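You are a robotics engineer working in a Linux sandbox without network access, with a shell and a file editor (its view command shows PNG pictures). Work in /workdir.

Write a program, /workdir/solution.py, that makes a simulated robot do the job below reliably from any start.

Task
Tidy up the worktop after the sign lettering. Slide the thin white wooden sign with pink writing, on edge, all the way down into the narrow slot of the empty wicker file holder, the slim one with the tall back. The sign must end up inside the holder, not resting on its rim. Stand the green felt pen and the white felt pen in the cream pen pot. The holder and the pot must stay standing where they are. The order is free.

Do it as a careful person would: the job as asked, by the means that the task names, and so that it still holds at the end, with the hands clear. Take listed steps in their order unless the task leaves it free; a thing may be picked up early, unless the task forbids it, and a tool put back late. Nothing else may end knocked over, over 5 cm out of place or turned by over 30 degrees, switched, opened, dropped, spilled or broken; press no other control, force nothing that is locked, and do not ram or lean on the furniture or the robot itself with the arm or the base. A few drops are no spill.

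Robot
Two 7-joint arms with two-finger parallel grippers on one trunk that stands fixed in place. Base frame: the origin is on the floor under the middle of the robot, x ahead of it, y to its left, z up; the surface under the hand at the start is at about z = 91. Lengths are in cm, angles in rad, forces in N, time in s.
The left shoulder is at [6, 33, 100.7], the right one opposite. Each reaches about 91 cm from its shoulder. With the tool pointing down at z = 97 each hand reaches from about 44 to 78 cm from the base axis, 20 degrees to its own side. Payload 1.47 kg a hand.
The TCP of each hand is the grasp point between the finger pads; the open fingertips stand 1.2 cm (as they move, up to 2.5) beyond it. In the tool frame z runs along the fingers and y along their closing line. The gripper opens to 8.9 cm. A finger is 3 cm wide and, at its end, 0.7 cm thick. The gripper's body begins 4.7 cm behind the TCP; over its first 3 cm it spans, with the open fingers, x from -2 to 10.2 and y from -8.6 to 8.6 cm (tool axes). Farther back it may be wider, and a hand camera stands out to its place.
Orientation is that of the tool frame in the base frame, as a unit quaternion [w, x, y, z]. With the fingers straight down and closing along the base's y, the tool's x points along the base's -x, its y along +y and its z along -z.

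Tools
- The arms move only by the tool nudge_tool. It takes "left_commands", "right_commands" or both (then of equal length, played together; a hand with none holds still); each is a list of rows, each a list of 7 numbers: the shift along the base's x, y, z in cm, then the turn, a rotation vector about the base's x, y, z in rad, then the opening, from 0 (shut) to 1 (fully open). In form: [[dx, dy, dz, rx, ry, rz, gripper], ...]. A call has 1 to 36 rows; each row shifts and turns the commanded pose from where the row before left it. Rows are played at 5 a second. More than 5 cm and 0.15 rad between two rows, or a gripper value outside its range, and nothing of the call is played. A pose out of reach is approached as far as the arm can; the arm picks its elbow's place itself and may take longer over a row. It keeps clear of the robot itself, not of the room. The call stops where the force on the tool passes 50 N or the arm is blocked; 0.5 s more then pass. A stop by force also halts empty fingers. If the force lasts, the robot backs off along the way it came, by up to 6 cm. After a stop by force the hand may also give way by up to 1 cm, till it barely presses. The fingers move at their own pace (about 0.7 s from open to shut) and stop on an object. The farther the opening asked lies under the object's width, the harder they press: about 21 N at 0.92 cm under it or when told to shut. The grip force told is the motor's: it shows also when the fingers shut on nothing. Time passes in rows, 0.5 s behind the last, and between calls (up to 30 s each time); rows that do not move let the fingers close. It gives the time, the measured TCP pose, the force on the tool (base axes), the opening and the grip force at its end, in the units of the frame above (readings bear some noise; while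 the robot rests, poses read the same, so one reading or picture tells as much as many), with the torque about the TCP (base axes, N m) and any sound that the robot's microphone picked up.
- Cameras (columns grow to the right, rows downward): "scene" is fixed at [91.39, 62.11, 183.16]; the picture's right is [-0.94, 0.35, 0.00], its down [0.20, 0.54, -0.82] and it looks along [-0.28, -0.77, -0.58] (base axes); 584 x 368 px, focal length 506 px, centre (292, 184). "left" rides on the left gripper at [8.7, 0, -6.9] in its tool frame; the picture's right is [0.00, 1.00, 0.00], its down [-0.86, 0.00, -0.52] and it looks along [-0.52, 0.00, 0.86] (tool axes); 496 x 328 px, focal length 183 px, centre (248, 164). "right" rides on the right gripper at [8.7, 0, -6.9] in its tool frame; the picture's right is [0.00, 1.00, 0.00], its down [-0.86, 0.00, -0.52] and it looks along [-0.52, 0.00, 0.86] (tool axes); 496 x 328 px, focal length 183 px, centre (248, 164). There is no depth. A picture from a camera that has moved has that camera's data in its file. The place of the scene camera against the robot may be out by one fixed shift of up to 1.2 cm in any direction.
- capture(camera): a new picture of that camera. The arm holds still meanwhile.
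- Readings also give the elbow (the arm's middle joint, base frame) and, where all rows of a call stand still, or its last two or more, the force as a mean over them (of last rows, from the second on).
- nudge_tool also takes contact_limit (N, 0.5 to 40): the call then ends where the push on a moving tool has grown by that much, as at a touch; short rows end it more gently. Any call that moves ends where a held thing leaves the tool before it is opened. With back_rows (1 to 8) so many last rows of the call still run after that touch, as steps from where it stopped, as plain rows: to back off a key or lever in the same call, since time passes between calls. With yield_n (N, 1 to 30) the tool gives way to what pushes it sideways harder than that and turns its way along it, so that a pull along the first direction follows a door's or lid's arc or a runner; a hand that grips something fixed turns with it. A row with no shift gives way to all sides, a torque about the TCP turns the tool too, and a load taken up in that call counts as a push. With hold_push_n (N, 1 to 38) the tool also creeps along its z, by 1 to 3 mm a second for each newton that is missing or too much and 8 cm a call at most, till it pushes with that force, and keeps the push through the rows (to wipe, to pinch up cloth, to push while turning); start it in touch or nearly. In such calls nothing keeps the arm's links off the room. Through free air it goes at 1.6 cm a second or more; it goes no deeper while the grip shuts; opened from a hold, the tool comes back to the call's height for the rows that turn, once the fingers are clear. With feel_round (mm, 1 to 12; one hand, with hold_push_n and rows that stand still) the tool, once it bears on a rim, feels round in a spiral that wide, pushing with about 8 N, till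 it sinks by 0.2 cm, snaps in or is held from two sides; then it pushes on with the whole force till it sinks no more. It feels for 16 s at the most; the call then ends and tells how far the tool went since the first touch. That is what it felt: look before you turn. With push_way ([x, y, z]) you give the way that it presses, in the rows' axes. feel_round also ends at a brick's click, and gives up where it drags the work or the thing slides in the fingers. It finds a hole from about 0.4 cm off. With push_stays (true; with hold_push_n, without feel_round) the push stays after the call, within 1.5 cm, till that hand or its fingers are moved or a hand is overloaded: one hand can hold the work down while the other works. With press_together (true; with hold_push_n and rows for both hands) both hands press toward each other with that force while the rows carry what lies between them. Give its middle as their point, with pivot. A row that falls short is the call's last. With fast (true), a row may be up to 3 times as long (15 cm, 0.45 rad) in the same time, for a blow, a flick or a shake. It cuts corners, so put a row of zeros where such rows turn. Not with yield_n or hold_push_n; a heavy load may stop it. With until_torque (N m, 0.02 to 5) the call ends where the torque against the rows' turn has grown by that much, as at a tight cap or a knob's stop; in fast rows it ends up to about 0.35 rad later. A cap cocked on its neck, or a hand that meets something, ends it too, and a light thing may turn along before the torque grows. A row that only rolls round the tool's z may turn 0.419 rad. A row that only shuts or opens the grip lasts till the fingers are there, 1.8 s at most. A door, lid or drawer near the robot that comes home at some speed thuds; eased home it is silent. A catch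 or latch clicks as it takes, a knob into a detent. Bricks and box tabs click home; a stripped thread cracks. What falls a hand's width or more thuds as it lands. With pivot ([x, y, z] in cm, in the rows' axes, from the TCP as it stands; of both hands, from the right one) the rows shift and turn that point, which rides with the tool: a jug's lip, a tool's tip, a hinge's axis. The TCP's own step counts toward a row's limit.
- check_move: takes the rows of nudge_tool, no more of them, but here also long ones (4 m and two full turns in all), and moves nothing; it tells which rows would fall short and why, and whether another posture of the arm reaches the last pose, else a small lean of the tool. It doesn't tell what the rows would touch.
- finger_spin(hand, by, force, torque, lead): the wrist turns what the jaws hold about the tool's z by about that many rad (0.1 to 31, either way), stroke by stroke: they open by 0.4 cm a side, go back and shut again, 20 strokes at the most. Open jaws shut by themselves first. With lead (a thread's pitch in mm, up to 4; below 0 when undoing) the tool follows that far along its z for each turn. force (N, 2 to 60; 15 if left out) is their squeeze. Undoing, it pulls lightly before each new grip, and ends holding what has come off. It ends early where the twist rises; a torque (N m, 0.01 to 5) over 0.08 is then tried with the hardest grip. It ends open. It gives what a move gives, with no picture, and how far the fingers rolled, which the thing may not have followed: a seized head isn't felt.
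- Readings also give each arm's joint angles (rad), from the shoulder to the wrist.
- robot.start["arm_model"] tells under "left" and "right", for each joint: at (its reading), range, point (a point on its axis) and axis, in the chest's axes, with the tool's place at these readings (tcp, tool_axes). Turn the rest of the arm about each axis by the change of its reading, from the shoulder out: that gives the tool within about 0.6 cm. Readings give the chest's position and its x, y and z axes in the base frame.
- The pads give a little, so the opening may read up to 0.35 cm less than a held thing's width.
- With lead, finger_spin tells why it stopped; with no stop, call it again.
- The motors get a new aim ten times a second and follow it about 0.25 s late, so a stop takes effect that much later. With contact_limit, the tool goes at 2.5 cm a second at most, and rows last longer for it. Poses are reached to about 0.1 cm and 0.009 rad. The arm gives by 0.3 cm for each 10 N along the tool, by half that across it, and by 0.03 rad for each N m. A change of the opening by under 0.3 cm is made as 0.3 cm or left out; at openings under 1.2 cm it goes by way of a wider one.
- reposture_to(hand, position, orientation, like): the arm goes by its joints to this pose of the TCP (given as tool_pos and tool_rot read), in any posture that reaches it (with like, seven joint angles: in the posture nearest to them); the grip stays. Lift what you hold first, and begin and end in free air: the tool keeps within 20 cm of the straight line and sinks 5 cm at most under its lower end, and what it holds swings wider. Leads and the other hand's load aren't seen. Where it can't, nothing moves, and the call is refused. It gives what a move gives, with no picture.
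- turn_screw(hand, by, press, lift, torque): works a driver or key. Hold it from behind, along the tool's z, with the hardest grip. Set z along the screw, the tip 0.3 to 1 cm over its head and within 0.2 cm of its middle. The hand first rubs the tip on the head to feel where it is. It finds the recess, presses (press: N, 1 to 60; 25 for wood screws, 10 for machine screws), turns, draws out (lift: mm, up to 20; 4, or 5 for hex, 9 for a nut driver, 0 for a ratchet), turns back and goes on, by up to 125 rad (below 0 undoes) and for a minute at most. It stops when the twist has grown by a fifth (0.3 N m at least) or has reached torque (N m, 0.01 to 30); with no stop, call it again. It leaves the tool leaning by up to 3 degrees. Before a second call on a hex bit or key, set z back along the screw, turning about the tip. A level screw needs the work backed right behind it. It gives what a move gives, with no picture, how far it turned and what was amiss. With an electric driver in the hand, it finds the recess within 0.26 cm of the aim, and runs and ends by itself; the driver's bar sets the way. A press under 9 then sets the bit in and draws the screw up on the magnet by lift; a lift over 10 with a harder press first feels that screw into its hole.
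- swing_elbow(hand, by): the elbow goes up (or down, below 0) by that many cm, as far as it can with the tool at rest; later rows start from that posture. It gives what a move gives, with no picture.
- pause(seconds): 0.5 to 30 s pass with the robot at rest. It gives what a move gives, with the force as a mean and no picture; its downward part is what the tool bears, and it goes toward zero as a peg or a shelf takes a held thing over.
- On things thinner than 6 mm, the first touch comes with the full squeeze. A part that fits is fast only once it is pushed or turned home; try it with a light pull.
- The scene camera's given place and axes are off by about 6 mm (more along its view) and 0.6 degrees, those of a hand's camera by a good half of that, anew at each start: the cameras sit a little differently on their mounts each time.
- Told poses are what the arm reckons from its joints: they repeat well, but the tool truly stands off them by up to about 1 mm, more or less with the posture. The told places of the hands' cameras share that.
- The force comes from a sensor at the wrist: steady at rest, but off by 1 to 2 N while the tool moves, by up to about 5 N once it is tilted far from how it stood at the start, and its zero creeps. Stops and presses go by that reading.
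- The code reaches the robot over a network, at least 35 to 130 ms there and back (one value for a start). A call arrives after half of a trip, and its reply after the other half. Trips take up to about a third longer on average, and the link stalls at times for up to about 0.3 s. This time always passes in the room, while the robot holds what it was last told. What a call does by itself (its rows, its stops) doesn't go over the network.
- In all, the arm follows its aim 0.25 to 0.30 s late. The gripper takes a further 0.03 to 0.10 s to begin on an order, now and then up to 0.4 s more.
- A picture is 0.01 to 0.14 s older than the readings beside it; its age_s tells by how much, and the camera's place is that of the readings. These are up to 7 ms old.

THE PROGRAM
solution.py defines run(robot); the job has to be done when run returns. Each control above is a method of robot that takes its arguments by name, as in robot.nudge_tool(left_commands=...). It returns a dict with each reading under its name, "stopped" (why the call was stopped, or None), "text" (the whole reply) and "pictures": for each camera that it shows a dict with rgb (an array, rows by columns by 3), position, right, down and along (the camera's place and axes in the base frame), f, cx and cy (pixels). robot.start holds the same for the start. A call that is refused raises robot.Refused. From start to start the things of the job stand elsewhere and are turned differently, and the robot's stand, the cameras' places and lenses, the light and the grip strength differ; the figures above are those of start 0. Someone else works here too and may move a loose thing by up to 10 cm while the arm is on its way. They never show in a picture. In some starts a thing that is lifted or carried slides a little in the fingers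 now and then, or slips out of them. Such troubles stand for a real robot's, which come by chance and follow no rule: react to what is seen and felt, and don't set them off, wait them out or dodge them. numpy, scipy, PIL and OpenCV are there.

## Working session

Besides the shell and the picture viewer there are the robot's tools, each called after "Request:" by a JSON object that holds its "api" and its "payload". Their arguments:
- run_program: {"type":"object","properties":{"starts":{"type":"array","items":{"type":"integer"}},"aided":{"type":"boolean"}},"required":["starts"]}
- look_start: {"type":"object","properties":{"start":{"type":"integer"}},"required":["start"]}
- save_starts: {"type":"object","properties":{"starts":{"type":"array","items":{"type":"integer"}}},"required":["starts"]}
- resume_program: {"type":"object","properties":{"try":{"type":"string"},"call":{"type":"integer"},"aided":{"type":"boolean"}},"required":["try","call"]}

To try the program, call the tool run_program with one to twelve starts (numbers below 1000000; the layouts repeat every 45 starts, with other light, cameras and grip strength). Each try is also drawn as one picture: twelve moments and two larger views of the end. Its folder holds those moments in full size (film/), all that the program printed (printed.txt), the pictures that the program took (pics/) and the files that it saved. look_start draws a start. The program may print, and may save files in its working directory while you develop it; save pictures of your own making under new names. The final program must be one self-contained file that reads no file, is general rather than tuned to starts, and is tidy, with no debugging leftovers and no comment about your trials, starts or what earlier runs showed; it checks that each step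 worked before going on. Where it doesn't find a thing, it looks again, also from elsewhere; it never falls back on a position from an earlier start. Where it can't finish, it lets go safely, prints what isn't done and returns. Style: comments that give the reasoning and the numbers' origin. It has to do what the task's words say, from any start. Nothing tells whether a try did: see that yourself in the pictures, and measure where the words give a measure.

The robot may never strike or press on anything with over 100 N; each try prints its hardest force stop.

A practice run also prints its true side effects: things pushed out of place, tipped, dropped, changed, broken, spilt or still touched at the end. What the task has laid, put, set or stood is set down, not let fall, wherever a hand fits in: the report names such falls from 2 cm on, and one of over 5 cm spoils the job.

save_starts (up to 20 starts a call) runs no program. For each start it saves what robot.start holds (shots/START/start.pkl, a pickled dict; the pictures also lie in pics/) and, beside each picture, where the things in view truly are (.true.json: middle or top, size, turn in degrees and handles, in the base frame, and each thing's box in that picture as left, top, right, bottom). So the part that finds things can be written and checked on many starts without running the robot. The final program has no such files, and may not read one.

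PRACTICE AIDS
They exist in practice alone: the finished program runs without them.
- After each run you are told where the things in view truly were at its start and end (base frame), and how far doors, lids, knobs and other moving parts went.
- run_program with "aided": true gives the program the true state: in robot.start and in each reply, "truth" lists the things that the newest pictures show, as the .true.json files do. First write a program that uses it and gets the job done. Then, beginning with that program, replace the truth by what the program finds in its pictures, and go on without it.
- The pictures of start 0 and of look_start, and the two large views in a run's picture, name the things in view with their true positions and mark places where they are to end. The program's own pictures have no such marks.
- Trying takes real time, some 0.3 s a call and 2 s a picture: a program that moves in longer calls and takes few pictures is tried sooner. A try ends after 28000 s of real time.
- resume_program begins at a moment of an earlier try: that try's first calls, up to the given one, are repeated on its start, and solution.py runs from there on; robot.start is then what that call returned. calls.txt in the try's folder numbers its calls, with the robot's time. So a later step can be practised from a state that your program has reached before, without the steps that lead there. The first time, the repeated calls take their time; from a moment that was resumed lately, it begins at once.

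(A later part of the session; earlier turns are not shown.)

```bash
cd /workdir && cat dev/src/e_robot.py dev/src/f_scene.py
```

```text
# ---------------------------------------------------------------- driving the robot

class Arms:
    """The robot's controls, with the latest readings and what each hand is told to do."""

    def __init__(self, robot):
        self.robot, self.readings = robot, robot.start
        self.asked = dict.fromkeys(HANDS, FULL_OPEN)
        self.holding = None  # the hand that holds something
        self.mounts = {name: np.zeros(6) for name in ("scene",) + HANDS}

    def joints(self, hand):
        return np.array(self.readings[hand + "_joint angles"], float)

    def width(self, hand):
        return float(self.readings[hand + "_opening"])

    def tool(self, hand):
        w, x, y, z = self.readings[hand + "_tool_rot"]
        pose = shift(self.readings[hand + "_tool_pos"])
        pose[:3, :3] = Rotation.from_quat([x, y, z, w]).as_matrix()
        return pose

    def view(self, name, picture=None):
        if picture is None:
            picture = self.robot.capture(camera=name)["pictures"][name]
        balls = [arm_balls(hand, self.joints(hand), hand_balls(self.width(hand))) for hand in HANDS]
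        return View(name, picture, self.mounts, [np.concatenate(part) for part in zip(*balls)])

    def views(self):
        return [self.view(name) for name in self.mounts]

    def _call(self, control, **arguments):
        """Runs a control and tells why it was stopped, if it was."""
        try:
            self.readings = getattr(self.robot, control)(**arguments)
        except self.robot.Refused as refusal:
            raise Trouble(f"{control} was refused: {refusal}") from None
        # The thinnest grip reads 0.4 cm, and fingers that are told to shut do so once the thing is gone.
        if self.holding and self.width(self.holding) < 0.15:
            self.holding = None
            raise Trouble("it slipped out of the fingers")
        return self.readings["stopped"]

    def wait(self, seconds):
        self._call("pause", seconds=seconds)

    def set_fingers(self, hand, width):
        self.asked[hand] = width
        self._call("nudge_tool", **{hand + "_commands": [[0.0] * 6 + [width / FULL_OPEN]] * 3})

    def straight(self, hand, goal, step=1.5, touch=None):
        """A straight move in rows of `step` cm. With `touch` (N) it ends at a touch; tells if it was stopped."""
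        way, spin = difference(self.tool(hand), goal)
        count = int(max(np.linalg.norm(way) / step, np.linalg.norm(spin) / (0.05 * step))) + 1
        row = (np.r_[way, spin] / count).tolist() + [self.asked[hand] / FULL_OPEN]
        options = {"contact_limit": touch} if touch else {}
        for done in range(0, count, 36):
            if self._call("nudge_tool", **{hand + "_commands": [row] * min(count - done, 36)}, **options):
                return True
        return False

    def wipe(self, hand, way):
        """Moves along a level way at 2.5 cm a second or a little more, pressing down with 5 N."""
        count = min(int(np.linalg.norm(way) / 0.5) + 1, 36)
        row = (way / count).tolist() + [0.0, 0.0, 0.0, self.asked[hand] / FULL_OPEN]
        self._call("nudge_tool", **{hand + "_commands": [row] * count}, hold_push_n=5, push_way=[0, 0, -1])

    def along(self, hand, way):
        """Goes through postures in steps so short that the arm keeps to the line between them.

        A load moves at most 4 cm a step, which keeps it too slow to be flung far if it slips.
        """
        for start, end in zip(way, way[1:]):
            count = int(np.abs(end - start).max() / 0.6) + 1
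            if hand == self.holding:
                passed = tool_at(hand, np.linspace(start, end, 11))[:, :3, 3]
                count = int(max(np.abs(end - start).max() / 0.3, np.linalg.norm(np.diff(passed, axis=0), axis=1).sum() / 4)) + 1
            for q in np.linspace(start, end, count + 1)[1:]:
                pose = tool_at(hand, q)
                x, y, z, w = Rotation.from_matrix(pose[:3, :3]).as_quat().tolist()
                stopped = self._call("reposture_to", hand=hand, position=pose[:3, 3].tolist(),
                                     orientation=[w, x, y, z], like=q.tolist())
                if stopped:
                    raise Trouble(f"the {hand} arm was stopped: {stopped}")


# ---------------------------------------------------------------- what is where

VESSELS = {"green pen": "pot", "white pen": "pot", "sign": "holder"}  # the job: what goes where
REDS = ("red pen 1", "red pen 2")  # these stand in the pot already

# How a thing can rest: its pose then, the heights at which to cut through it, and how far it may lean (rad).
Stance = namedtuple("Stance", "pose heights lean")
UPRIGHT = np.eye(4)
STANCES = {
    HOLDER: [Stance(UPRIGHT, (2, 10, 18, 27), 0)],
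    POT: [Stance(UPRIGHT, (2, 8), 0)],
    PEN: [Stance(shift((0, 0, PEN_RADIUS)) @ turn(Y, np.pi / 2), (PEN_RADIUS,), 0)],
    # Fallen, the sign lies flat on its writing, or on its back, propped up 12 degrees by the hanger, or leans on a thing.
    SIGN: [Stance(UPRIGHT, (1.5, 4, 7), 0),
           Stance(shift((0, 4.25, BOARD[Y])) @ turn(X, np.pi / 2), (0.5,), 0),
           Stance(shift((0, -4.25, BOARD[Y])) @ turn(X, np.radians(-78)), (0.7, 1.3, 1.9), 0)]
          + [Stance(shift((0, 0, 0.15)) @ turn(X, lean), (1, 3, 5), 0.3) for lean in (-0.7, -0.3, 0.3, 0.7)],
}
# Likely slides and turns of a held thing between the pads, in the tool's axes.
IN_HAND = np.array([0.5, 0.1, 0.5, 0.03, 0.2, 0.05])


def shape_of(name):
    return {"holder": HOLDER, "pot": POT, "sign": SIGN}.get(name, PEN)


def colour_of(name):
    return {"holder": "pale", "pot": "pale", "sign": "white"}.get(name, name.split()[0])


def disc(radius, step, z):
    """A grid of points that fills a level circle."""
    points = np.stack(np.meshgrid(*[np.arange(-radius, radius + step / 2, step)] * 2, [z]), -1).reshape(-1, 3)
    return points[np.linalg.norm(points[:, :2], axis=1) <= radius + step / 4]


def remoteness(points):
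    """Level distance from the nearer shoulder. The fingers reach 69 cm straight down, and 90 cm leaning."""
    return np.min([np.linalg.norm(points[..., :2] - at[:2], axis=-1) for at in SHOULDER.values()], 0)


def settle(views, name, pose, others, play, lean=0):
    """Fits a thing that rests on the worktop, free to slide by about `play` cm and to turn."""
    pivot = shift(pose[:3, 3]) @ turn(Z, np.arctan2(pose[Y, X], pose[X, X]))
    freedom = np.array([play, play, 0, lean, 0, play / 10])
    return fit(views, shape_of(name), colour_of(name), pose, others, freedom, pivot)[:2]


class Scene:
    def __init__(self):
        self.poses = {}  # where each thing was last seen
        self.stowed = set()  # the things known to be in their vessels
        self.handled = set()  # the things that have been lifted
        self.doubted = {}  # where a thing failed to show at a close look
        self.bare = np.zeros((0, 2))  # places that are surely bare worktop
        self.inland = np.zeros(floor_grid(1.0).shape[:2])  # how far each place lies from the worktop's edge

    def map_worktop(self, speckles, views):
        """Takes the worktop to be the bare patches, the things, and all gaps under 24 cm wide between them."""
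        self.bare = speckles[filled(views, "pale", np.c_[speckles, np.full(len(speckles), TOP)], self.things()) < 0.1]
        grid = floor_grid(1.0)[..., :2]
        known = KDTree(np.vstack([self.bare] + [pose[:2, 3] for pose in self.poses.values()] + [(0, 0)]))
        wide = np.pad(grid, ((13, 13), (13, 13), (0, 0)), "reflect", reflect_type="odd")
        inland = distance_transform_edt(known.query(wide)[0] < 12)[13:-13, 13:-13] - 9  # patches reach 3 cm out
        self.inland = np.minimum(inland, 92 - remoteness(grid))  # out of reach is as bad as the floor

    def risk(self, points):
        """How likely a thing that falls from points is to be lost: it scatters more from higher up."""
        inland = map_coordinates(self.inland, (points - floor_grid(1.0)[0, 0])[:, :2].T, order=1, mode="nearest")
        return np.exp(np.minimum(-inland / (4 + 0.4 * (points[:, Z] - TOP).clip(0)), 1))

    def things(self, without=()):
        return [(shape_of(name), pose) for name, pose in self.poses.items() if name not in without]

    def boxes(self, without=()):
        return [part for shape, pose in self.things(without) for part in thing_boxes(shape, pose)]

    def contents(self, vessel):
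        """Names of the things that are in a vessel."""
        return [name for name in self.poses if VESSELS.get(name, "pot") == vessel and (name in self.stowed or name in REDS)]

    def find(self, name, views, near=False):
        """Looks for a thing on the worktop, everywhere or near where it was; tells whether it is there.

        A thing shows more than 0.7 of its outline in clear pictures, and chance likenesses under 0.5.
        """
        shape, old = shape_of(name), self.poses.get(name)
        others = self.things([name] + self.contents(name))
        found = []
        if old is not None:
            pose, share = settle(views, name, old, others, 0.5)
            found.append((share + 0.07, pose))  # where pictures leave a doubt, it has not moved
        # The sign falls over only when it is handled.
        for stance in STANCES[shape] if name in self.handled else STANCES[shape][:1]:
            for guess in guesses(views, shape, colour_of(name), stance, others, old if near else None):
                pose, share = settle(views, name, guess, others, 2, stance.lean)
                found.append((share - stance.lean / 5, pose))
        share, pose = max(found, key=lambda result: result[0])
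        note('find', name, share, pose, np.array([f[0] for f in found[:1] + sorted(found[1:], key=lambda f: -f[0])[:2]]))
        if share < 0.55:
            return False
        if old is not None and shape is PEN and pose[:3, Z] @ old[:3, Z] < 0:
            pose = pose @ turn(X, np.pi)  # keeps the ends' names
        self.poses[name] = shift(pose[:3, 3]) if shape is POT else pose
        return True

    def find_in_pot(self, name, views):
        """Tries all lines from the pot's floor through its mouth for a pen; tells whether it is there."""
        pot = self.poses["pot"][:3, 3]
        feet, mouth = pot + disc(2.8, 0.8, POT_FLOOR), pot + disc(3.3, 0.3, POT_HEIGHT)
        feet, mouth = np.repeat(feet, len(mouth), 0), np.tile(mouth, (len(feet), 1))
        lines = feet[:, None] + unit(mouth - feet)[:, None] * np.array([6, 8, 9.8, 11, 12, 12.8, 13.6])[:, None]

        def in_sight(eye):
            """Not behind the wall, and not in line with the rim, which looks like a white streak itself."""
            depth = pot[Z] + POT_HEIGHT - lines[..., Z:]
            at_rim = lines + (eye - lines) * depth / (eye[Z] - lines[..., Z:]).clip(0.1)
            out = np.linalg.norm((at_rim - pot)[..., :2], axis=-1)
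            return (out < 3.3) | ((out > 4.6) & (depth[..., 0] < 0))

        others = self.things([name, "pot"] + self.contents("pot"))
        score = streaks(views, colour_of(name), lines, 1.1, (POT, self.poses["pot"]), others, in_sight)
        for other in set(self.contents("pot")) - {name}:
            score[(PEN.gap(place(inverse(self.poses[other]), lines[:, 3:])) < 0.4).any(1)] = 0
        best = score.argmax()
        if score[best] < 0.19:
            note('inpot', name, score[best])
            return False
        weights = np.maximum(score - 0.8 * score[best], 0) * (np.linalg.norm(mouth - mouth[best], axis=1) < 0.8)
        foot, through = np.average(feet, 0, weights), np.average(mouth, 0, weights)
        self.poses[name] = aim(foot, through - foot, (0, 1, 0)) @ shift((0, 0, PEN_HALF))
        note('inpot', name, score[best], self.poses[name])
        return True

    def find_in_holder(self, views):
        """Looks into the slot for the board's top edge, as deep as it is when the sign stands or leans on the floor."""
        poses = np.array([self.poses["holder"] @ shift((x, 0, z)) @ turn(Z, np.radians(yaw))
                          for x in np.arange(-3.9, 4, 0.3) for z in (0, HOLDER_FLOOR) for yaw in range(66, 115, 3)])
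        lines = place(poses, [(x, 0, BOARD[Z]) for x in range(-7, 8)])

        def in_sight(eye):
            sight = lines[..., None, :] + unit(eye - lines)[..., None, :] * np.arange(0.5, 30)[:, None]
            return np.all([box_gap(wall, sight).min(-1) > 0.6 for wall in thing_boxes(HOLDER, self.poses["holder"])], 0)

        score = streaks(views, "white", lines, 0.8, (HOLDER, self.poses["holder"]), [], in_sight)
        note('inholder', score.max())
        return score.max() > 0.07

    def in_vessel(self, name, views):
        if VESSELS[name] not in self.poses:
            return False
        return self.find_in_holder(views) if name == "sign" else self.find_in_pot(name, views)

    def survey(self, views, carried=None):
        """Finds all things anew, and which of them are stowed; returns the names of those that do not show."""
        for name in ("holder", "pot"):
            if not self.find(name, views):
                self.poses.pop(name, None)
        for name in REDS:
            self.poses.pop(name, None)
        for name in ("sign",) + REDS + ("green pen", "white pen"):
            if name in REDS:
                if "pot" in self.poses:
                    self.find_in_pot(name, views)
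            elif name != carried and not (name in self.stowed and self.in_vessel(name, views)):
                if name in self.stowed:
                    self.stowed.remove(name)
                    self.poses.pop(name, None)
                if not self.find(name, views):
                    self.poses.pop(name, None)
                    if name in self.handled and self.in_vessel(name, views):
                        self.stowed.add(name)
        return {"holder", "pot", *VESSELS} - self.poses.keys() - self.stowed

    def confirm(self, name, views):
        """Measures a thing again and returns how it has to be moved from where it was thought to be.

        More than 1.2 cm is beyond the errors of measuring, so someone has moved it.
        """
        old = self.poses[name]
        if not self.find(name, views, near=True):
            # The arm may hide it. That is believed once a survey has found it in the same place again.
            doubted, self.doubted[name] = self.doubted.get(name), old
            if doubted is None or apart(doubted, old)[0] > 1.2:
                raise Trouble(f"the {name} does not show where it was")
        distance, angle = apart(old, self.poses[name])
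        if distance > 1.2 or angle > 0.15:
            raise Trouble(f"the {name} has been moved by {distance:.0f} cm")
        return self.poses[name] @ inverse(old)

    def confirm_hold(self, name, views, pads):
        """Measures a thing that hangs in the fingers; it may have slid or swung between the pads."""
        old, others = self.poses[name], self.things([name])
        found = []
        for slide, swing in [(0, 0), (1.5, 0), (-1.5, 0)] + [(0, sign * 0.2 * k) for k in range(1, 8) for sign in (1, -1)]:
            guess = pads @ shift((slide, 0, 0)) @ turn(Y, swing) @ inverse(pads) @ old
            pose, share, _ = fit(views, shape_of(name), colour_of(name), guess, others, IN_HAND, pads)
            found.append((share + (0.07 if slide == swing == 0 else 0), pose))
            if found[0][0] > 0.62:
                break
        share, pose = max(found, key=lambda result: result[0])
        corners = shape_of(name).corners[0]
        slid = np.linalg.norm(place(pose, corners) - place(old, corners), axis=1).max()
        note('hold', name, share, pose, len(found), slid)
        if slid > 0.5 and share > 0.25:  # less is within the errors of measuring
            self.poses[name] = pose

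    def goals(self, name):
        vessel = VESSELS[name]
        if vessel not in self.poses:
            raise Stuck(f"the {vessel} was not found")
        if name == "sign":
            return slot_places(self.poses[vessel])
        return pot_places(self.poses[vessel], [self.poses[pen] for pen in self.contents(vessel)])

    def rests(self, name, stance):
        """Places on bare worktop to set a thing down in a stance; first those near it and far from the edge."""
        shape, chance, count = shape_of(name), np.random.default_rng(0), 600
        if not len(self.bare):
            return []
        spots = np.unique(self.bare.round(), axis=0)
        middles = np.c_[chance.choice(spots, count), np.full(count, TOP)]
        poses = shift(middles) @ turn(Z, chance.uniform(0, 2 * np.pi, count)) @ stance
        balls, ground = thing_balls(shape, np.eye(4)), KDTree(spots)
        # Bare patches are 6 cm wide and 4 cm apart.
        good = ground.query(place(poses, balls[:, :3])[..., :2])[0].max(1) < 3
        good &= room(poses, balls, self.boxes([name]) + [MAST]) > 3
        costs = 0.03 * apart(poses, self.poses[name])[0] + 6 * self.risk(middles + (0, 0, LIFT))
        return [Place(poses[i], raised(poses[i], LIFT), costs[i]) for i in np.argsort(costs) if good[i]]

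    def drags(self, name):
        """Straight, free ways over the worktop for a lying thing; first those that end within easy reach, in the open."""
        pose, obstacles = self.poses[name], self.boxes([name]) + [MAST]
        balls, found = thing_balls(shape_of(name), np.eye(4)), []
        for bearing, length in itertools.product(np.radians(np.arange(0, 360, 20)), (6, 12, 18, 26)):
            way = length * np.array([np.cos(bearing), np.sin(bearing), 0])
            passed = shift(np.linspace(NONE, way, 10)) @ pose
            gaps, (start, end) = room(passed, balls, obstacles), place(passed[[0, -1]], balls[:, :3])
            if gaps.min() > min(gaps[0] - 0.3, 1.5) and self.risk(end).mean() < max(0.6, self.risk(start).mean()):
                cost = 0.15 * max(remoteness(end).max() - 60, 0) + 0.3 * max(9 - gaps[-1], 0) + 0.03 * length
                found.append(Place(pose, passed[-1], cost + 3 * self.risk(end + (0, 0, LIFT)).mean()))
        return sorted(found, key=lambda drag: drag.cost)
```

```bash
cd /workdir && cat dev/src/g_job.py dev/src/z_dev.py
```

```text
# ---------------------------------------------------------------- the job

def lookout(hand, x, y, z, yaw, pitch):
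    """A tool pose `pitch` degrees up from straight down, camera on top; given for the left arm."""
    side = 1 if hand == "left" else -1
    return shift((x, side * y, z)) @ turn(Z, np.radians(side * yaw)) @ turn(Y, np.radians(180 - pitch)) @ turn(Z, np.pi)


# Lookouts high over the things: from the side, from the front, and from where an idle arm waits.
# Their turns differ widely, which the calibration needs.
PARK = (38, 44, 135, -40, 70)
LOOKOUTS = ((44, 24, 127, 90, 10), (48, 16, 132, 0, 55), PARK)
ELSEWHERE = ((64, 22, 134, -10, 45), (56, 42, 132, 10, 30), PARK)
WORKTOP = box(np.eye(4), (20, -200, 0), (200, 200, TOP))
UNSEEN = box(np.eye(4), (20, -200, 0), (200, 200, TOP + BACK_TOP))  # where anything might stand
TRIES = 9  # for each thing; being stuck counts as three


class Job:
    def __init__(self, robot):
        self.arms, self.scene = Arms(robot), Scene()
        self.grips = {name: sign_grips() if name == "sign" else pen_grips() for name in VESSELS}
        self.carried = self.grip = None  # name of the held thing, and the grip on it as last measured
        self.balked = []  # places that a thing would not go down to

    # -------- moving and looking

    def obstacles(self, hand, without=(), parked=False):
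        other = OTHER[hand]
        q = postures(other, lookout(other, *PARK))[0] if parked else self.arms.joints(other)
        return arm_boxes(other, q) + self.scene.boxes(without)

    def track(self):
        """Moves the carried thing's known pose along with the hand."""
        if self.arms.holding:
            self.scene.poses[self.carried] = self.arms.tool(self.arms.holding) @ inverse(self.grip.pose)

    def travel(self, hand, goal):
        """Takes an arm to a posture. A carried thing keeps low and well inside the worktop's edge, in case it slips."""
        balls, without, load = hand_balls(self.arms.width(hand)), [], None
        if self.arms.holding == hand:
            load = thing_balls(shape_of(self.carried), inverse(self.grip.pose))
            balls, without = np.vstack([balls, load]), [self.carried]

        def toll(tools):
            if load is None:
                return np.zeros(len(tools))
            return 12 * self.scene.risk(place(tools, load[:, :3]).mean(1))

        floor = WORKTOP if "holder" in self.scene.poses else UNSEEN
        way = route(hand, self.arms.joints(hand), goal, balls, self.obstacles(hand, without) + [floor], toll)
        self.arms.along(hand, way)
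        self.track()

    def go_to(self, hand, spot):
        pose = lookout(hand, *spot)
        if apart(self.arms.tool(hand), pose)[0] > 1:
            self.travel(hand, postures(hand, pose)[0])

    def tour(self, lookouts):
        """Pictures from each free hand at the lookouts, and from the scene camera; the arms end parked."""
        views = []
        for hand in sorted(HANDS, key=lambda h: abs(self.arms.tool(h)[Y, 3])):
            if hand == self.arms.holding:
                views.append(self.arms.view(hand))
                continue
            for spot in lookouts:
                try:
                    self.go_to(hand, spot)
                    views.append(self.arms.view(hand))
                except Trouble as trouble:
                    print(f"A lookout is left out: {trouble}.")
        return views + [self.arms.view("scene")]

    def survey(self, views):
        carried = self.carried if self.arms.holding else None
        if self.scene.survey(views, carried):
            self.scene.survey(views + self.tour(ELSEWHERE), carried)

    def begin(self):
        """Lifts both hands over the things, calibrates the cameras and finds everything."""
        arms = self.arms
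        views = [arms.view(name, picture) for name, picture in arms.robot.start["pictures"].items()]
        for hand in HANDS:
            tool = arms.tool(hand)
            arms.straight(hand, raised(tool, max(TOP + BACK_TOP + 5 - tool[Z, 3], 0)), 3)
            arms.set_fingers(hand, 0)
        views += self.tour(LOOKOUTS)
        speckles = calibrate(views, arms.mounts)
        self.survey(views)
        self.scene.map_worktop(speckles, views)

    # -------- planning

    def ways(self, name, places, holds, taking):
        """The visits to the places for each (hand, grip) that has any."""
        obstacles = {hand: self.obstacles(hand, [name], parked=True) for hand in HANDS}
        found = {}
        for hand, grip in holds if places else ():
            balls = hand_balls(grip.gaping if taking else grip.loose)
            if some := visits(hand, grip, places, balls, obstacles[hand]):
                found[hand, grip] = some
        return found

    def holds(self, name):
        return list(itertools.product(HANDS, self.grips[name]))

    def plan(self, name, takes, indirect):
        """The easiest move into the thing's vessel, and True; None if there is none.

        If no grip serves at both ends and `indirect` allows it: the easiest move to a
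        bare place from which another grip does, and False.
        """
        goals = self.scene.goals(name)
        for balked in self.balked:
            goals = [goal._replace(cost=goal.cost + 3 * np.allclose(goal.low, balked, atol=0.7)) for goal in goals]
        if move := easiest(takes, self.ways(name, goals, takes, False)):
            return move, True
        puts = self.ways(name, goals, self.holds(name), False) if indirect and takes else {}
        for stance in STANCES[shape_of(name)][:3] if puts else ():
            found = []
            for rest in self.scene.rests(name, stance.pose):
                move = easiest(takes, self.ways(name, [rest], takes, False))
                if move and (onward := easiest(self.ways(name, lifts(shape_of(name), rest.low), puts, True), puts)):
                    found.append((move.cost + onward.cost, move))
                    if len(found) == 8:
                        break
            if found:
                return min(found, key=lambda result: result[0])[1], False
        return None

    def takes(self, name, pose):
        return self.ways(name, lifts(shape_of(name), pose), self.holds(name), True)

    def plan_drag(self, name):
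        """The hand, its press and its visit for the best drag after which there is a plan, or else for the best of all."""
        possible = []
        for drag in self.scene.drags(name):
            grips = presses(shape_of(name), drag.low, difference(drag.low, drag.high)[0])
            ways = self.ways(name, [drag], list(itertools.product(HANDS, grips)), True)
            if choices := [(hand, grip, visit) for hand, grip in ways for visit in ways[hand, grip]]:
                possible.append(min(choices, key=lambda choice: choice[1].cost + choice[2].cost))
                if self.plan(name, self.takes(name, drag.high), True):
                    return possible[-1]
        if not possible:
            raise Stuck("the fingers can neither grip it nor drag it nearer")
        return possible[0]

    # -------- taking and putting

    def approach(self, name, hand, grip, visit):
        """Brings the fingers in front of a grip, looks once more, and returns the tool's pose for the grip."""
        self.scene.poses[name] = visit.place.low
        self.go_to(OTHER[hand], PARK)
        self.arms.set_fingers(hand, grip.gaping)
        self.travel(hand, visit.back)
        self.scene.confirm(name, self.arms.views())
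        return self.scene.poses[name] @ grip.pose

    def drag(self, name):
        """Draws a lying thing that no grip serves for to a better place."""
        arms, (hand, grip, visit) = self.arms, self.plan_drag(name)
        goal, way = self.approach(name, hand, grip, visit), difference(visit.place.low, visit.place.high)[0]
        note('drag', name, self.scene.poses[name], way, goal)
        if not arms.straight(hand, raised(goal, 1), 0.8, 4):
            arms.straight(hand, raised(goal, -1), 0.2, 3)
        if abs(arms.tool(hand)[Z, 3] - goal[Z, 3]) < 0.6:
            arms.wipe(hand, way)
            self.scene.poses[name] = shift(way) @ self.scene.poses[name]
        note('dragged', name, self.scene.poses[name], arms.readings[hand + '_contact_force'])
        arms.straight(hand, drawn_back(raised(arms.tool(hand), 1)), 0.8)
        self.survey(self.tour(LOOKOUTS))

    def measure_hold(self, views):
        hand = self.arms.holding
        self.track()
        tool = self.arms.tool(hand)
        self.scene.confirm_hold(self.carried, views, tool @ shift((0, 0, fingertip(self.arms.width(hand)) - 1)))
        self.grip = self.grip.at(inverse(self.scene.poses[self.carried]) @ tool)

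    def take(self, name, move):
        arms, scene, hand, grip = self.arms, self.scene, move.hand, move.grip
        goal = self.approach(name, hand, grip, move.take)
        try:
            if arms.straight(hand, goal @ shift((0, 0, -3))) or arms.straight(hand, goal, 0.5, 4):
                grip.cost += 1
                raise Trouble("the fingers met something on the way to it")
            scene.confirm(name, arms.views())  # someone may have moved it while the fingers came
            arms.set_fingers(hand, 0)
            note('shut', name, arms.width(hand), arms.readings[hand + '_contact_force'])
            if abs(arms.width(hand) - grip.held) > 0.23 + 0.1 * grip.held:
                grip.cost += 1
                raise Trouble(f"the fingers shut to {arms.width(hand):.1f} cm, not to {grip.held}")
        except Trouble:
            arms.set_fingers(hand, grip.gaping)
            arms.straight(hand, drawn_back(goal))
            raise
        arms.holding, self.carried, self.grip = hand, name, grip
        scene.handled.add(name)
        arms.straight(hand, raised(goal, LIFT), 0.8)

    def lower(self, goal):
        """Lowers the held thing toward a pose until it touches; tells how high above that pose it is then."""
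        arms, hand = self.arms, self.arms.holding
        tool = goal @ self.grip.pose
        # The force reads up to 2 N wrong in motion, so the last stretch, with the finer limit, is slow.
        touched = arms.straight(hand, raised(tool, 0.7), 0.5, 2.5) or arms.straight(hand, raised(tool, -1.2), 0.12, 1.5)
        self.track()
        note('down', self.carried, touched, self.scene.poses[self.carried], arms.tool(hand)[:3, 3] - tool[:3, 3], arms.readings[hand + '_contact_force'])
        return arms.tool(hand)[Z, 3] - tool[Z, 3] if touched else -np.inf

    def let_go(self):
        hand, self.arms.holding, self.carried = self.arms.holding, None, None
        self.arms.set_fingers(hand, self.grip.loose)
        self.arms.straight(hand, drawn_back(self.arms.tool(hand)), 0.8)

    def put(self, visit, vessel):
        """Sets the held thing down in a vessel, or on the worktop if that is None."""
        arms, scene, hand, name = self.arms, self.scene, self.arms.holding, self.carried
        self.travel(hand, visit.high)
        views, planned = arms.views(), self.grip.pose
        self.measure_hold(views)
        distance, angle = apart(planned, self.grip.pose)
        if distance > 2.5 or angle > 0.2:
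            raise Trouble("it has slid in the fingers")
        moved = scene.confirm(vessel, views) if vessel else np.eye(4)
        high = moved @ visit.place.high @ self.grip.pose
        arms.straight(hand, high, 0.8)
        height = self.lower(moved @ visit.place.low)
        try:
            if abs(height) > 1:
                self.balked.append(visit.place.low)
                raise Trouble("it did not come to rest at the right depth")
            if vessel:  # on the worktop beside a vessel that has been moved, the touch would feel the same
                scene.confirm(vessel, arms.views())
        except Trouble:
            arms.straight(hand, high, 0.8)
            raise
        self.let_go()

    def stow(self, name, indirect):
        """Brings a thing one move nearer to its vessel, from the worktop or from the hand."""
        arms, scene = self.arms, self.scene
        if not arms.holding:
            if name not in scene.poses:
                raise Stuck("it was not found")
            plan = self.plan(name, self.takes(name, scene.poses[name]), indirect)
            if not plan and indirect:
                return self.drag(name)
            if not plan:
                raise Stuck("no grip serves to bring it there in one move")
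            move = plan[0]
            note('plan', move.cost, move.hand, move.grip.held, move.grip.pose[:3, 2], move.take.back, move.put.high)
            self.take(name, move)
        hand = arms.holding
        self.measure_hold(arms.views())
        plan = self.plan(name, {(hand, self.grip): [Visit(None, 0, arms.joints(hand), None)]}, True)
        if not plan:
            raise Stuck("this grip does not serve to bring it there")
        move, final = plan
        note('plan2', move.cost, final, move.put.high, move.put.place.low[:3, 3])
        self.put(move.put, VESSELS[name] if final else None)
        if final:
            scene.stowed.add(name)
        else:
            self.survey(self.tour(LOOKOUTS))

    def set_aside(self):
        """Sets the held thing down on bare worktop: the way it rests if the arm can do that, else the way it hangs."""
        hand, name, shape = self.arms.holding, self.carried, shape_of(self.carried)
        hanging = shift(-self.scene.poses[name][:3, 3]) @ self.scene.poses[name]
        hanging = raised(hanging, -place(hanging, np.concatenate(shape.corners))[:, Z].min())
        for stance in (STANCES[shape][0].pose, hanging):
            for rest in self.scene.rests(name, stance):
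                if ways := self.ways(name, [rest], [(hand, self.grip)], False):
                    return self.put(min(ways[hand, self.grip], key=lambda visit: visit.cost), None)
        raise Trouble("there is no place to set it down")

    def recover(self, afresh):
        """After a trouble: lets things settle, gets the hands clear of them and looks at everything again.

        To begin `afresh`, what is still held is set aside first.
        """
        arms, scene, name = self.arms, self.scene, self.carried
        arms.wait(1.5)
        self.track()
        if arms.holding and afresh:
            self.set_aside()
        for hand in HANDS:
            if hand != arms.holding and arms.tool(hand)[Z, 3] < TOP + 20:
                arms.straight(hand, raised(arms.tool(hand), LIFT), 0.8, 4)
        if name and not arms.holding:
            self.carried = None
            del scene.poses[name]
            scene.find(name, arms.views())  # so that the arms keep off it on their way
        self.survey(self.tour(LOOKOUTS))

    def work(self):
        """Stows the things in turn. One that gives trouble waits for the others, unless it is in the hand."""
        tries, troubles = Counter(), 0  # the troubles in a row
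        while waiting := [name for name in VESSELS if name not in self.scene.stowed and tries[name] < TRIES]:
            name = self.carried or min(waiting, key=tries.__getitem__)
            if name not in waiting:
                return
            try:
                if troubles:
                    self.recover(afresh=troubles % 3 == 0)
                    name = self.carried or name
                if name not in self.scene.stowed:
                    self.stow(name, tries[name] > 0 or len(waiting) == 1)
                if len(self.scene.stowed) == len(VESSELS):
                    self.survey(self.tour(LOOKOUTS))  # which takes out of `stowed` what does not show in its vessel
                tries[name], troubles = tries[name] + 1, 0
            except Trouble as trouble:
                print(f"The {name}: {trouble}.")
                note('TROUBLE', name)
                weight = 3 if isinstance(trouble, Stuck) else 1
                tries[name], troubles = tries[name] + weight, troubles + weight

    def finish(self):
        """Leaves the hands empty and clear of the things."""
        arms = self.arms
        for _ in range(3):
            try:
                if arms.holding:
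                    self.set_aside()
                for hand in HANDS:
                    self.go_to(hand, PARK)
                return
            except Trouble as trouble:
                print(f"In finishing: {trouble}.")
        if arms.holding:
            arms.straight(arms.holding, raised(arms.tool(arms.holding), -40), 0.5, 2.5)
            self.let_go()


def run(robot):
    job = Job(robot)
    try:
        job.begin()
        job.work()
    except Trouble as trouble:
        print(f"Stopped: {trouble}.")
    job.finish()
    for name, vessel in VESSELS.items():
        if name not in job.scene.stowed:
            print(f"Not done: the {name} is not in the {vessel}.")
    note('RESULT', job.scene.stowed)


# ---- development harness (not part of the final program)
import pickle, time, traceback
np.set_printoptions(precision=2, suppress=True, linewidth=220)
_S = {'truth': [], 't': 0, 'log': [], 'calls': 0, 'st': None}
def _fmt(a):
    if isinstance(a, np.ndarray) and a.shape == (4, 4):
        return f"<{a[:3,3]} x{a[:3,0]} z{a[:3,2]}>"
    return f"{a:.2f}" if isinstance(a, float) else str(a)
def _tr(kind):
    return [f"{t['centre']} y{t['yaw']} t{t['tilt']}" for t in _S['truth'] if t['name'] == kind and 'centre' in t]
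def note(*a):
    line = f"[{_S['calls']}|{_S['t']:.0f}] " + ' '.join(_fmt(x) for x in a)
    if len(a) > 1 and isinstance(a[1], str) and _S['truth']:
        kind = {'sign': 'wooden plaque', 'holder': 'leaflet basket', 'pot': 'pen pot'}.get(a[1], 'felt pen')
        P = [x for x in a if isinstance(x, np.ndarray) and x.shape == (4, 4)]
        T = [t for t in _S['truth'] if t['name'] == kind and 'centre' in t]
        if P and T:
            c = place(P[0], [{'sign': (0, 1.675, 7.66), 'holder': (0, 0, 14.8), 'pot': (0, 0, 5)}.get(a[1], (0, 0, 0))])[0]
            t = min(T, key=lambda t: np.linalg.norm(c - t['centre']))
            line += f"  ERR {c - t['centre']} true yaw {t['yaw']} tilt {t['tilt']}"
        elif T: line += f"  TRUE {_tr(kind)}"
    print(line, flush=True)
class _Proxy:
    def __init__(s, r): s._r = r; s.start = r.start; s.Refused = r.Refused; _S['st'] = r.start; _S['truth'] = r.start.get('truth', [])
    def __getattr__(s, n):
        def f(**k):
            _S['calls'] += 1
            out = getattr(s._r, n)(**k)
            _S['truth'] = out.get('truth', _S['truth']); _S['t'] = out.get('t', _S['t'])
            if n == 'capture': _keep(k['camera'], out['pictures'][k['camera']])
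            elif 't' in out:
                _S['st'] = out
                if out.get('stopped'): print('   stopped:', out['stopped'][:110])
            return out
        return f
def _keep(name, pic):
    _S['log'].append(dict(name=name, pic=pic, truth=_S['truth'], call=_S['calls'], st={k: v for k, v in _S['st'].items() if k not in ('pictures', 'arm_model', 'truth', 'text')}))
_run, _print, _events = run, print, []
def print(*a, **k):
    s = ' '.join(map(str, a)); _print(s, flush=True)
    if s[:1] not in '[ ': _events.append(f"{_S['t']:.0f}s " + s[-400:].replace('it slipped out of the fingers', 'SLIP'))
    elif '] drag ' in s: _events.append('DRAG')
    elif '] plan2' in s and 'False' in s: _events.append('REST')
def _verdict():
    T = [t for e in _S['log'][-7:] for t in e['truth'] if 'centre' in t]; last = lambda n: [t for t in T if t['name'] == n][-1:]
    out = []
    for pot in last('pen pot'):
        pens = {tuple(np.round(t['centre'])): t for t in T if t['name'] == 'felt pen'}.values()
        out += [f"r{np.linalg.norm((np.array(t['centre']) - pot['centre'])[:2]):.1f}t{min(t['tilt'], 180 - t['tilt']):.0f}" for t in pens]
    for h in last('leaflet basket'):
        for t in last('wooden plaque'):
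            out.append(f"sign{place(inverse(shift((*h['centre'][:2], TOP)) @ turn(Z, np.radians(h['yaw']))), [t['centre']])[0].round(1)} t{t['tilt']}")
    return ' '.join(out)
def run(robot):
    p = _Proxy(robot); t = time.process_time()
    for c, pic in robot.start['pictures'].items(): _keep(c, pic)
    try: _run(p)
    except Exception: print(traceback.format_exc()[-900:])
    finally: pickle.dump(_S['log'], open('log.pkl', 'wb'))
    _print(' ' * 3000, '|'.join(_events), '\nEND', _verdict(), 'cpu', round(time.process_time() - t), 'pics', len(_S['log']))
```

```bash
cd /workdir && cat dev/src/b_view.py dev/src/c_things.py
```

```text
# ---------------------------------------------------------------- pictures

class View:
    """One picture with its camera, and with the pixels that the robot covers marked."""

    def __init__(self, name, picture, mounts, robot_balls):
        self.name, self.mounts = name, mounts
        self.told = aim(picture["position"], picture["along"], picture["down"])
        self.focal, self.centre = picture["f"], np.array([picture["cx"], picture["cy"]])
        self.rgb = np.asarray(picture["rgb"], np.float32)
        self.grey = self.rgb.mean(2)
        self.size = np.array(self.grey.shape[::-1])
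        self.robot = self._covered_by(*robot_balls)
        self.tints = {}

    def camera(self, mount=None):
        return self.told @ twist(self.mounts[self.name] if mount is None else mount)

    def project(self, points):
        """Pixel places of points; those behind the camera fall far outside the picture."""
        camera = self.camera()
        local = (points - camera[:3, 3]) @ camera[:3, :3]
        return self.centre + self.focal * local[..., :2] / np.maximum(local[..., 2:], 1e-3)

    def rays(self, pixels, mount=None):
        local = np.concatenate([(pixels - self.centre) / self.focal, np.ones(pixels.shape[:-1] + (1,))], -1)
        return unit(local @ self.camera(mount)[:3, :3].T)

    def on_worktop(self, pixels, mount=None):
        eye, rays = self.camera(mount)[:3, 3], self.rays(pixels, mount)
        return eye[:2] + rays[..., :2] * (TOP - eye[Z]) / rays[..., 2:]

    def read(self, image, pixels, outside):
        """The nearest pixels' values, and `outside` beyond the picture's border."""
        index = np.clip(pixels, 0, self.size - 1).astype(int)
        within = (pixels[..., 0] > 1) & (pixels[..., 1] > 1)
        within &= (pixels[..., 0] < self.size[0] - 1) & (pixels[..., 1] < self.size[1] - 1)
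        return np.where(within, image[index[..., 1], index[..., 0]], outside)

    def _covered_by(self, centres, radii):
        columns, rows = np.meshgrid(*[np.arange(1, n, 2.0) for n in self.size])
        offsets = centres - self.camera()[:3, 3]
        distance = np.linalg.norm(offsets, axis=1)
        seen = distance > radii + 1.5  # leaves out the camera's own housing
        widths = np.sqrt(1 - ((radii[seen] + 0.15) / distance[seen]) ** 2)
        covered = (self.rays(np.stack([columns, rows], -1)) @ unit(offsets[seen]).T > widths).any(-1)
        return cv2.resize(covered.astype(np.uint8), tuple(self.size), interpolation=cv2.INTER_NEAREST) > 0


def floor_grid(step):
    """Points on the worktop's plane over all that the arms can reach."""
    x, y = np.meshgrid(np.arange(22, 104, step), np.arange(-78, 56, step), indexing="ij")
    return np.stack([x, y, np.full_like(x, TOP)], -1)


def speckle_matches(views):
    """Pairs of pixels in which two pictures show the same speckles of the worktop.

    Each picture is redrawn as if seen from straight above, where 6 cm patches of
    the pattern look alike and lie at most 2.6 cm apart.
    """
    step, half, reach = 0.2, 15, 13
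    grid = floor_grid(step)
    flats = []
    for view in views:
        pixels = view.project(grid)
        log = np.log(view.grey + 10)
        flat = cv2.remap(log, (pixels - 0.5).astype(np.float32), None, cv2.INTER_CUBIC)
        fine = cv2.GaussianBlur(flat, (0, 0), 0.8) - cv2.GaussianBlur(flat, (0, 0), 3)
        bare = view.read(~view.robot & (cv2.blur(view.grey, (5, 5)) < 100), pixels, False)
        flats.append((fine, cv2.erode(bare.astype(np.uint8), np.ones((2 * half + 5,) * 2))))
    matches = []
    border = half + reach
    for a, b in itertools.combinations(range(len(views)), 2):
        (fine_a, bare_a), (fine_b, bare_b) = flats[a], flats[b]
        pairs = []
        for i, j in itertools.product(*[range(border, n - border, 20) for n in fine_a.shape]):
            if not (bare_a[i, j] and bare_b[i, j]):
                continue
            likeness = cv2.matchTemplate(fine_b[i - border:i + border + 1, j - border:j + border + 1],
                                         fine_a[i - half:i + half + 1, j - half:j + half + 1], cv2.TM_CCOEFF_NORMED)
            m, n = np.unravel_index(likeness.argmax(), likeness.shape)
            if likeness[m, n] > 0.55 and 0 < m < 2 * reach and 0 < n < 2 * reach:
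                moved = [m + summit(*likeness[m - 1:m + 2, n]) - reach, n + summit(*likeness[m, n - 1:n + 2]) - reach, 0]
                pairs.append((grid[i, j], grid[i, j] + step * np.array(moved)))
        if len(pairs) >= 4:
            pairs = np.array(pairs)
            matches.append((views[a], views[a].project(pairs[:, 0]), views[b], views[b].project(pairs[:, 1])))
    return matches


def summit(before, at, after):
    """Where the parabola through three evenly spaced values peaks, from the middle one."""
    return np.clip((after - before) / np.maximum(4 * at - 2 * before - 2 * after, 1e-9), -0.5, 0.5)


def calibrate(views, mounts):
    """Finds how each camera really sits, since all must see each speckle at the same place.

    Returns the places of the speckles on which the cameras then agree.
    """
    matches = speckle_matches(views)
    names = list(mounts)
    # The stated errors: about 0.35 cm and 0.35 degrees on a hand, and more for the scene camera.
    spread = np.array([[1.2] * 3 + [0.011] * 3 if name == "scene" else [0.35] * 3 + [0.006] * 3 for name in names])

    def misfit(values):
        trial = dict(zip(names, values.reshape(-1, 6) * spread))
        apart = [a.on_worktop(in_a, trial[a.name]) - b.on_worktop(in_b, trial[b.name])
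                 for a, in_a, b, in_b in matches]
        return np.concatenate([gap.ravel() / 0.15 for gap in apart] + [values])

    values = np.zeros(spread.size)
    for scale in (5.0, 1.0):
        values = least_squares(misfit, values, loss="cauchy", f_scale=scale).x
    mounts.update(zip(names, values.reshape(-1, 6) * spread))
    return np.concatenate([a.on_worktop(in_a)[np.linalg.norm(a.on_worktop(in_a) - b.on_worktop(in_b), axis=1) < 0.25]
                           for a, in_a, b, in_b in matches] + [np.zeros((0, 2))])


# ---------------------------------------------------------------- the things and how to find them

def oblong(x, y_low, y_high, z):
    return np.array([(x, y_low, z), (x, y_high, z), (-x, y_high, z), (-x, y_low, z)], float)


def rod(start, end, radius, sides):
    """A round bar as its two end rings."""
    start, end = np.array(start, float), np.array(end, float)
    angles = np.linspace(0, 2 * np.pi, sides, endpoint=False)
    ring = radius * np.stack([np.cos(angles), np.sin(angles), np.zeros(sides)], 1)
    return tuple(place(aim(point, end - start, (0.1, 1, 0)), ring) for point in (start, end))


class Shape:
    """A thing as convex solids, each spanned by two rings of corners, with points along its edges."""

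    def __init__(self, solids, spacing, roughness):
        self.roughness = roughness  # cm by which the real outline wanders from the model's
        self.corners = [np.concatenate(rings) for rings in solids]
        self.planes, samples = [], []
        for low, high in solids:
            count, middle = len(low), (low + high).mean(0) / 2
            after = np.roll(np.arange(count), -1)
            normals = unit(np.vstack([np.cross(low[after] - low, high - low),
                                      [np.cross(ring[1] - ring[0], ring[2] - ring[1]) for ring in (low, high)]]))
            anchors = np.vstack([low, low[0], high[0]])
            normals *= np.sign(((anchors - middle) * normals).sum(1))[:, None]
            self.planes.append((normals, (anchors * normals).sum(1)))
            for i, j in enumerate(after):
                for a, b, face in ((low[i], low[j], count), (high[i], high[j], count + 1), (low[j], high[j], j)):
                    parts = max(1, round(np.linalg.norm(b - a) / spacing))
                    samples += [(a + (b - a) * (k + 0.5) / parts, unit(b - a), normals[i], normals[face], middle)
                                for k in range(parts)]
        self.samples = np.array(samples).swapaxes(0, 1)

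    def gap(self, points):
        """About how far points lie outside the shape."""
        return np.min([(points @ normals.T - offsets).max(-1) for normals, offsets in self.planes], 0)

    def blocks(self, pose, eye, points):
        """Whether the shape stands between an eye and each of some points."""
        eye, points = place(inverse(pose), [eye])[0], place(inverse(pose), points)
        blocked = np.zeros(len(points), bool)
        for normals, offsets in self.planes:
            rate = (points - eye) @ normals.T
            crossing = (offsets - normals @ eye) / np.where(rate == 0, 1e-9, rate)
            blocked |= np.where(rate < 0, crossing, 0).max(1) < np.where(rate < 0, 1, crossing).min(1).clip(max=1)
        return blocked

    def outline(self, pose, eye):
        """Points where the sight grazes the shape, the way outward there, and the half width behind them."""
        points, along, face_a, face_b, middles = self.samples
        sight = points - place(inverse(pose), [eye])
        grazed = (sight * face_a).sum(1) * (sight * face_b).sum(1) < 0
        outward = unit(np.cross(along, sight))[grazed]
        depth = ((points - middles)[grazed] * outward).sum(1)
        return place(pose, points[grazed]), (outward * np.sign(depth)[:, None]) @ pose[:3, :3].T, np.abs(depth)


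# Sizes in cm, measured on the things. The sign's origin is the middle of its lower edge, with x
# along it. Its stiff cord hanger leans backward (+y) and ends in a narrow neck from KNEE to CROWN.
BOARD = (9.0, 0.3, 8.5)
ROOT, KNEE, CROWN = np.array([6.1, -0.07, 8.5]), np.array([1.18, 2.12, 13.65]), np.array([1.15, 3.3, 15.15])
MIRRORED = np.array([-1, 1, 1])
CORD = [(ROOT, KNEE), (KNEE, CROWN), (CROWN, CROWN * MIRRORED),
        (CROWN * MIRRORED, KNEE * MIRRORED), (KNEE * MIRRORED, ROOT * MIRRORED)]
SIGN = Shape([tuple(oblong(BOARD[X], -BOARD[Y], BOARD[Y], z) for z in (0, BOARD[Z]))]
             + [rod(a, b, 0.17, 4) for a, b in CORD], 0.8, 0.03)
# The holder's origin is the middle of its foot; its slot runs along y toward the tall back.
RIM, BACK_TOP, HOLDER_FLOOR = 13.0, 30.0, 0.6
HOLDER = Shape([(oblong(4.6, -10.87, 10.87, 0), oblong(5.88, -12.08, 12.08, RIM)),
                (oblong(5.45, 8.7, 11.45, RIM), oblong(5.2, 8.65, 11.4, BACK_TOP))], 0.8, 0.2)
POT_RADIUS, POT_HEIGHT, POT_FLOOR = 4.1, 10.2, 0.4
POT = Shape([(rod(NONE, (0, 0, 1), 3.65, 24)[0], rod(NONE, (0, 0, POT_HEIGHT), POT_RADIUS, 24)[1])], 0.8, 0.05)
PEN_RADIUS, PEN_HALF = 0.55, 7.1  # a pen's origin is its middle, with z along it
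PEN = Shape([rod((0, 0, -PEN_HALF), (0, 0, PEN_HALF), PEN_RADIUS, 8)], 0.8, 0.05)


def tint(view, colour):
    """How strongly each pixel shows a colour: 0 is not at all, 1 surely. "pale" is whatever outshines the worktop."""
    if colour not in view.tints:
        red, green, blue = cv2.split(view.rgb)
        if colour == "green":
            strength = ((green - np.maximum(red, blue)) / (green + 20) - 0.04) / 0.25
        elif colour == "red":
            strength = ((red - np.maximum(green, blue)) / (red + 20) - 0.25) / 0.3
        elif colour == "bluer":
            strength = np.log((blue + 10) / (red + 10)) / 0.18
        else:
            below = view.read(np.where(view.robot, 255, red), view.project(floor_grid(2.0)), 255)
            dark = np.median(below[below < 90]) if (below < 90).any() else 40.0
            strength = (red - dark - 12) / (dark + 40)
        view.tints[colour] = strength.astype(np.float32)
    return view.tints[colour]


def hidden(view, things):
    """Pixels that the robot or any of the (shape, pose) pairs covers."""
    mask = view.robot.astype(np.uint8)
    for shape, pose in things:
        for corners in shape.corners:
            pixels = view.project(place(pose, corners))
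            if np.abs(pixels).max() < 1e4:
                cv2.fillConvexPoly(mask, cv2.convexHull(np.round(16 * pixels - 8).astype(np.int32)), 1, shift=4)
    return mask > 0


def filled(views, colour, points, others):
    """How surely a thing of this colour fills each point: every picture that sees it has to agree."""
    total, count = 0.0, 0.0
    for view in views:
        image = np.where(hidden(view, others), -1, cv2.blur(tint(view, colour).clip(0, 1), (2, 2), anchor=(0, 0)))
        value = view.read(image, view.project(points) - 0.5, -1)
        total, count = total + np.where(value >= 0, np.log(np.abs(value) + 0.1), 0), count + (value >= 0)
    return np.exp((total + 0.5 * np.log(0.1)) / (count + 0.5)) - 0.1


def guesses(views, shape, colour, stance, others, near):
    """Likely poses of a thing that rests in a known stance on the worktop, turned any way.

    Level cuts through the thing must be filled, and a band round them empty.
    """
    step, heights, stance = 0.5, stance.heights, stance.pose
    grid = floor_grid(step)
    allowed = np.linalg.norm(grid[..., :2] - near[:2, 3], axis=-1) < 12 if near is not None else True
    cuts = [filled(views, colour, grid + (0, 0, z), others).astype(np.float32) for z in heights]
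    extent = np.ceil(np.linalg.norm(place(stance, np.concatenate(shape.corners))[:, :2], axis=1).max()) + 3
    x, y = np.meshgrid(*[np.arange(-extent, extent + step / 2, step)] * 2, indexing="ij")
    yaws = np.radians(np.arange(0, 360, 6) if extent > 8 else [0])
    scores = np.zeros((len(yaws),) + grid.shape[:2], np.float32)
    for score, yaw in zip(scores, yaws):
        for cut, z in zip(cuts, heights):
            gap = shape.gap(place(inverse(turn(Z, yaw) @ stance), np.stack([x, y, np.full_like(x, z)], -1)))
            inner, band = (gap < 0.15) & (gap > -2), (gap > 0.8) & (gap < 2.5)
            score += cv2.filter2D(cut, -1, inner / max(inner.sum(), 1) - band / band.sum())
    scores, poses = np.where(allowed, scores, -np.inf), []
    for _ in range(4):
        k, i, j = np.unravel_index(scores.argmax(), scores.shape)
        poses.append(shift(grid[i, j]) @ turn(Z, yaws[k]) @ stance)
        similar = np.cos(yaws - yaws[k]) > 0.9
        scores[similar, max(i - 6, 0):i + 7, max(j - 6, 0):j + 7] = -np.inf
    return poses


def streaks(views, colour, lines, beside, vessel, others, in_sight):
    """How well each row of points in a vessel stands out in a colour from the strips `beside` cm to either side.

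    Near 1 means that it does so wherever it is `in_sight` of an eye and not hidden by
    the other things; plain ground gives 0 or less.
    """
    total, count = 0.0, 0.0
    for view in views:
        image, eye = tint(view, colour), view.camera()[:3, 3]
        if colour == "white":  # has to be bluer than the cream or the wicker
            walls = tint(view, "bluer")[hidden(view, [vessel]) & ~view.robot & (image > 0.8)]
            if len(walls) < 20:
                continue
            image = np.minimum(image, (tint(view, "bluer") - np.median(walls)) / 0.6)
        sideways = unit(np.cross(lines[:, -1:] - lines[:, :1], eye - lines))
        pixels = view.project(np.array([lines + side * sideways for side in (-beside, 0, beside)]))
        seen = in_sight(eye) & ~view.read(hidden(view, others), pixels, True).any(0)
        left, middle, right = view.read(image.clip(0, 1), pixels, 0)
        total = total + ((middle - (left + right) / 2) * seen).sum(1)
        count = count + seen.sum(1)
    return (total + np.zeros(len(lines))) / (count + lines.shape[1])


def edges(view, shape, colour, pose, others, reach):
    """Searches across the outline, `reach` cm either way, for where the colour ends.

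    Returns the visible outline points, their outward ways, the size of a pixel
    there, how far out the edge lies, and how clear it is.
    """
    eye = view.camera()[:3, 3]
    points, outward, depth = shape.outline(pose, eye)
    pixel = np.linalg.norm(points - eye, axis=1) / view.focal
    beside = points + outward * np.maximum(2.5 * pixel, 0.4)[:, None]
    free = ~view.read(hidden(view, [(shape, pose)]), view.project(beside), True)
    free &= ~view.read(view.robot, view.project(points), True)
    for other, at in others:
        free &= ~(other.blocks(at, eye, points) | other.blocks(at, eye, beside))
    backed = view.read(hidden(view, others), view.project(np.array([points, beside])), True).any(0)
    if colour == "pale":
        free &= ~backed
    points, outward, depth, pixel, backed = (part[free] for part in (points, outward, depth, pixel, backed))
    step = np.maximum(pixel / 2, reach / 12)
    offsets = step[:, None] * np.arange(-17, 18)
    across = np.moveaxis(view.project(points[:, None] + offsets[..., None] * outward[:, None])[..., ::-1] - 0.5, -1, 0)
    profile = map_coordinates(tint(view, colour), across, order=1, mode="nearest")
    if colour == "white":  # in front of another pale thing, only its yellower hue tells the edge
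        hue = map_coordinates(tint(view, "bluer"), across, order=1, mode="nearest")
        own = np.where(profile > 0.8, hue, -9).max(1, keepdims=True)
        profile[backed] = np.minimum(profile, hue - own + 1.4)[backed]
    weights = np.array([0.2, 0.25, 0.3, 0.25, 0, -0.25, -0.3, -0.25, -0.2])
    drop, raw_drop = np.lib.stride_tricks.sliding_window_view(np.array([profile.clip(0, 1), profile]), 9, 2) @ weights
    offsets = offsets[:, 4:-4]
    nearness = 1 - 0.4 * (offsets / np.maximum(reach, 3 * step)[:, None]) ** 2
    best = (drop * np.maximum(nearness, 0))[:, 1:-1].argmax(1) + 1
    rows = np.arange(len(best))
    clear = drop[rows, best]
    # Clipping picks the right edge, but shifts bright ones outward; the unclipped fall tells where it is.
    near = np.abs(offsets - offsets[rows, best, None]) <= 1.2 * pixel[:, None]
    best = np.where(near, raw_drop, -np.inf)[:, 1:-1].argmax(1) + 1
    found = offsets[rows, best] + step * summit(*(raw_drop[rows, best + k] for k in (-1, 0, 1)))
    # A thing thinner than the blur of three pixels looks that wide.
    found -= np.maximum(1.5 * pixel - depth, 0) * 0.8
    return points, outward, pixel, found, clear


def fit(views, shape, colour, pose, others, freedom, pivot=None):
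    """Moves a pose until the shape's outline lies on the pictures' edges.

    `freedom` gives the likely size of its shifts along and turns about the axes of
    `pivot`, by default the base axes at the thing's origin. Returns the pose, the share
    of the visible outline that has an edge under it, and that outline's point count.
    """
    pivot = shift(pose[:3, 3]) if pivot is None else pivot
    start, amounts = inverse(pivot) @ pose, np.zeros(6)
    for reach in (1.5, 1.0, 0.6, 0.4):
        points, outward, pixel, found, clear = map(np.concatenate, zip(
            *[edges(view, shape, colour, pose, others, reach) for view in views]))
        outward = outward @ pivot[:3, :3]
        levers = place(inverse(pivot), points) - (amounts * freedom)[:3]
        effect = np.hstack([outward, np.cross(levers, outward)]) * freedom
        wanted = found + effect @ amounts
        noise = np.hypot(np.hypot(0.35 * pixel, shape.roughness), reach / 5)
        for _ in range(6):
            miss = wanted - effect @ amounts
            weight = np.clip(2.5 * clear - 0.25, 0, 1) / (noise ** 2 + miss ** 2 / 3) / 4
            amounts = np.linalg.solve(effect.T * weight @ effect + np.eye(6), effect.T * weight @ wanted)
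        pose = pivot @ twist(amounts * freedom) @ start
    agree = (clear > 0.2) & (np.abs(wanted - effect @ amounts) < pixel + 2 * shape.roughness)
    return pose, agree.sum() / (len(agree) + 10), len(agree)
```

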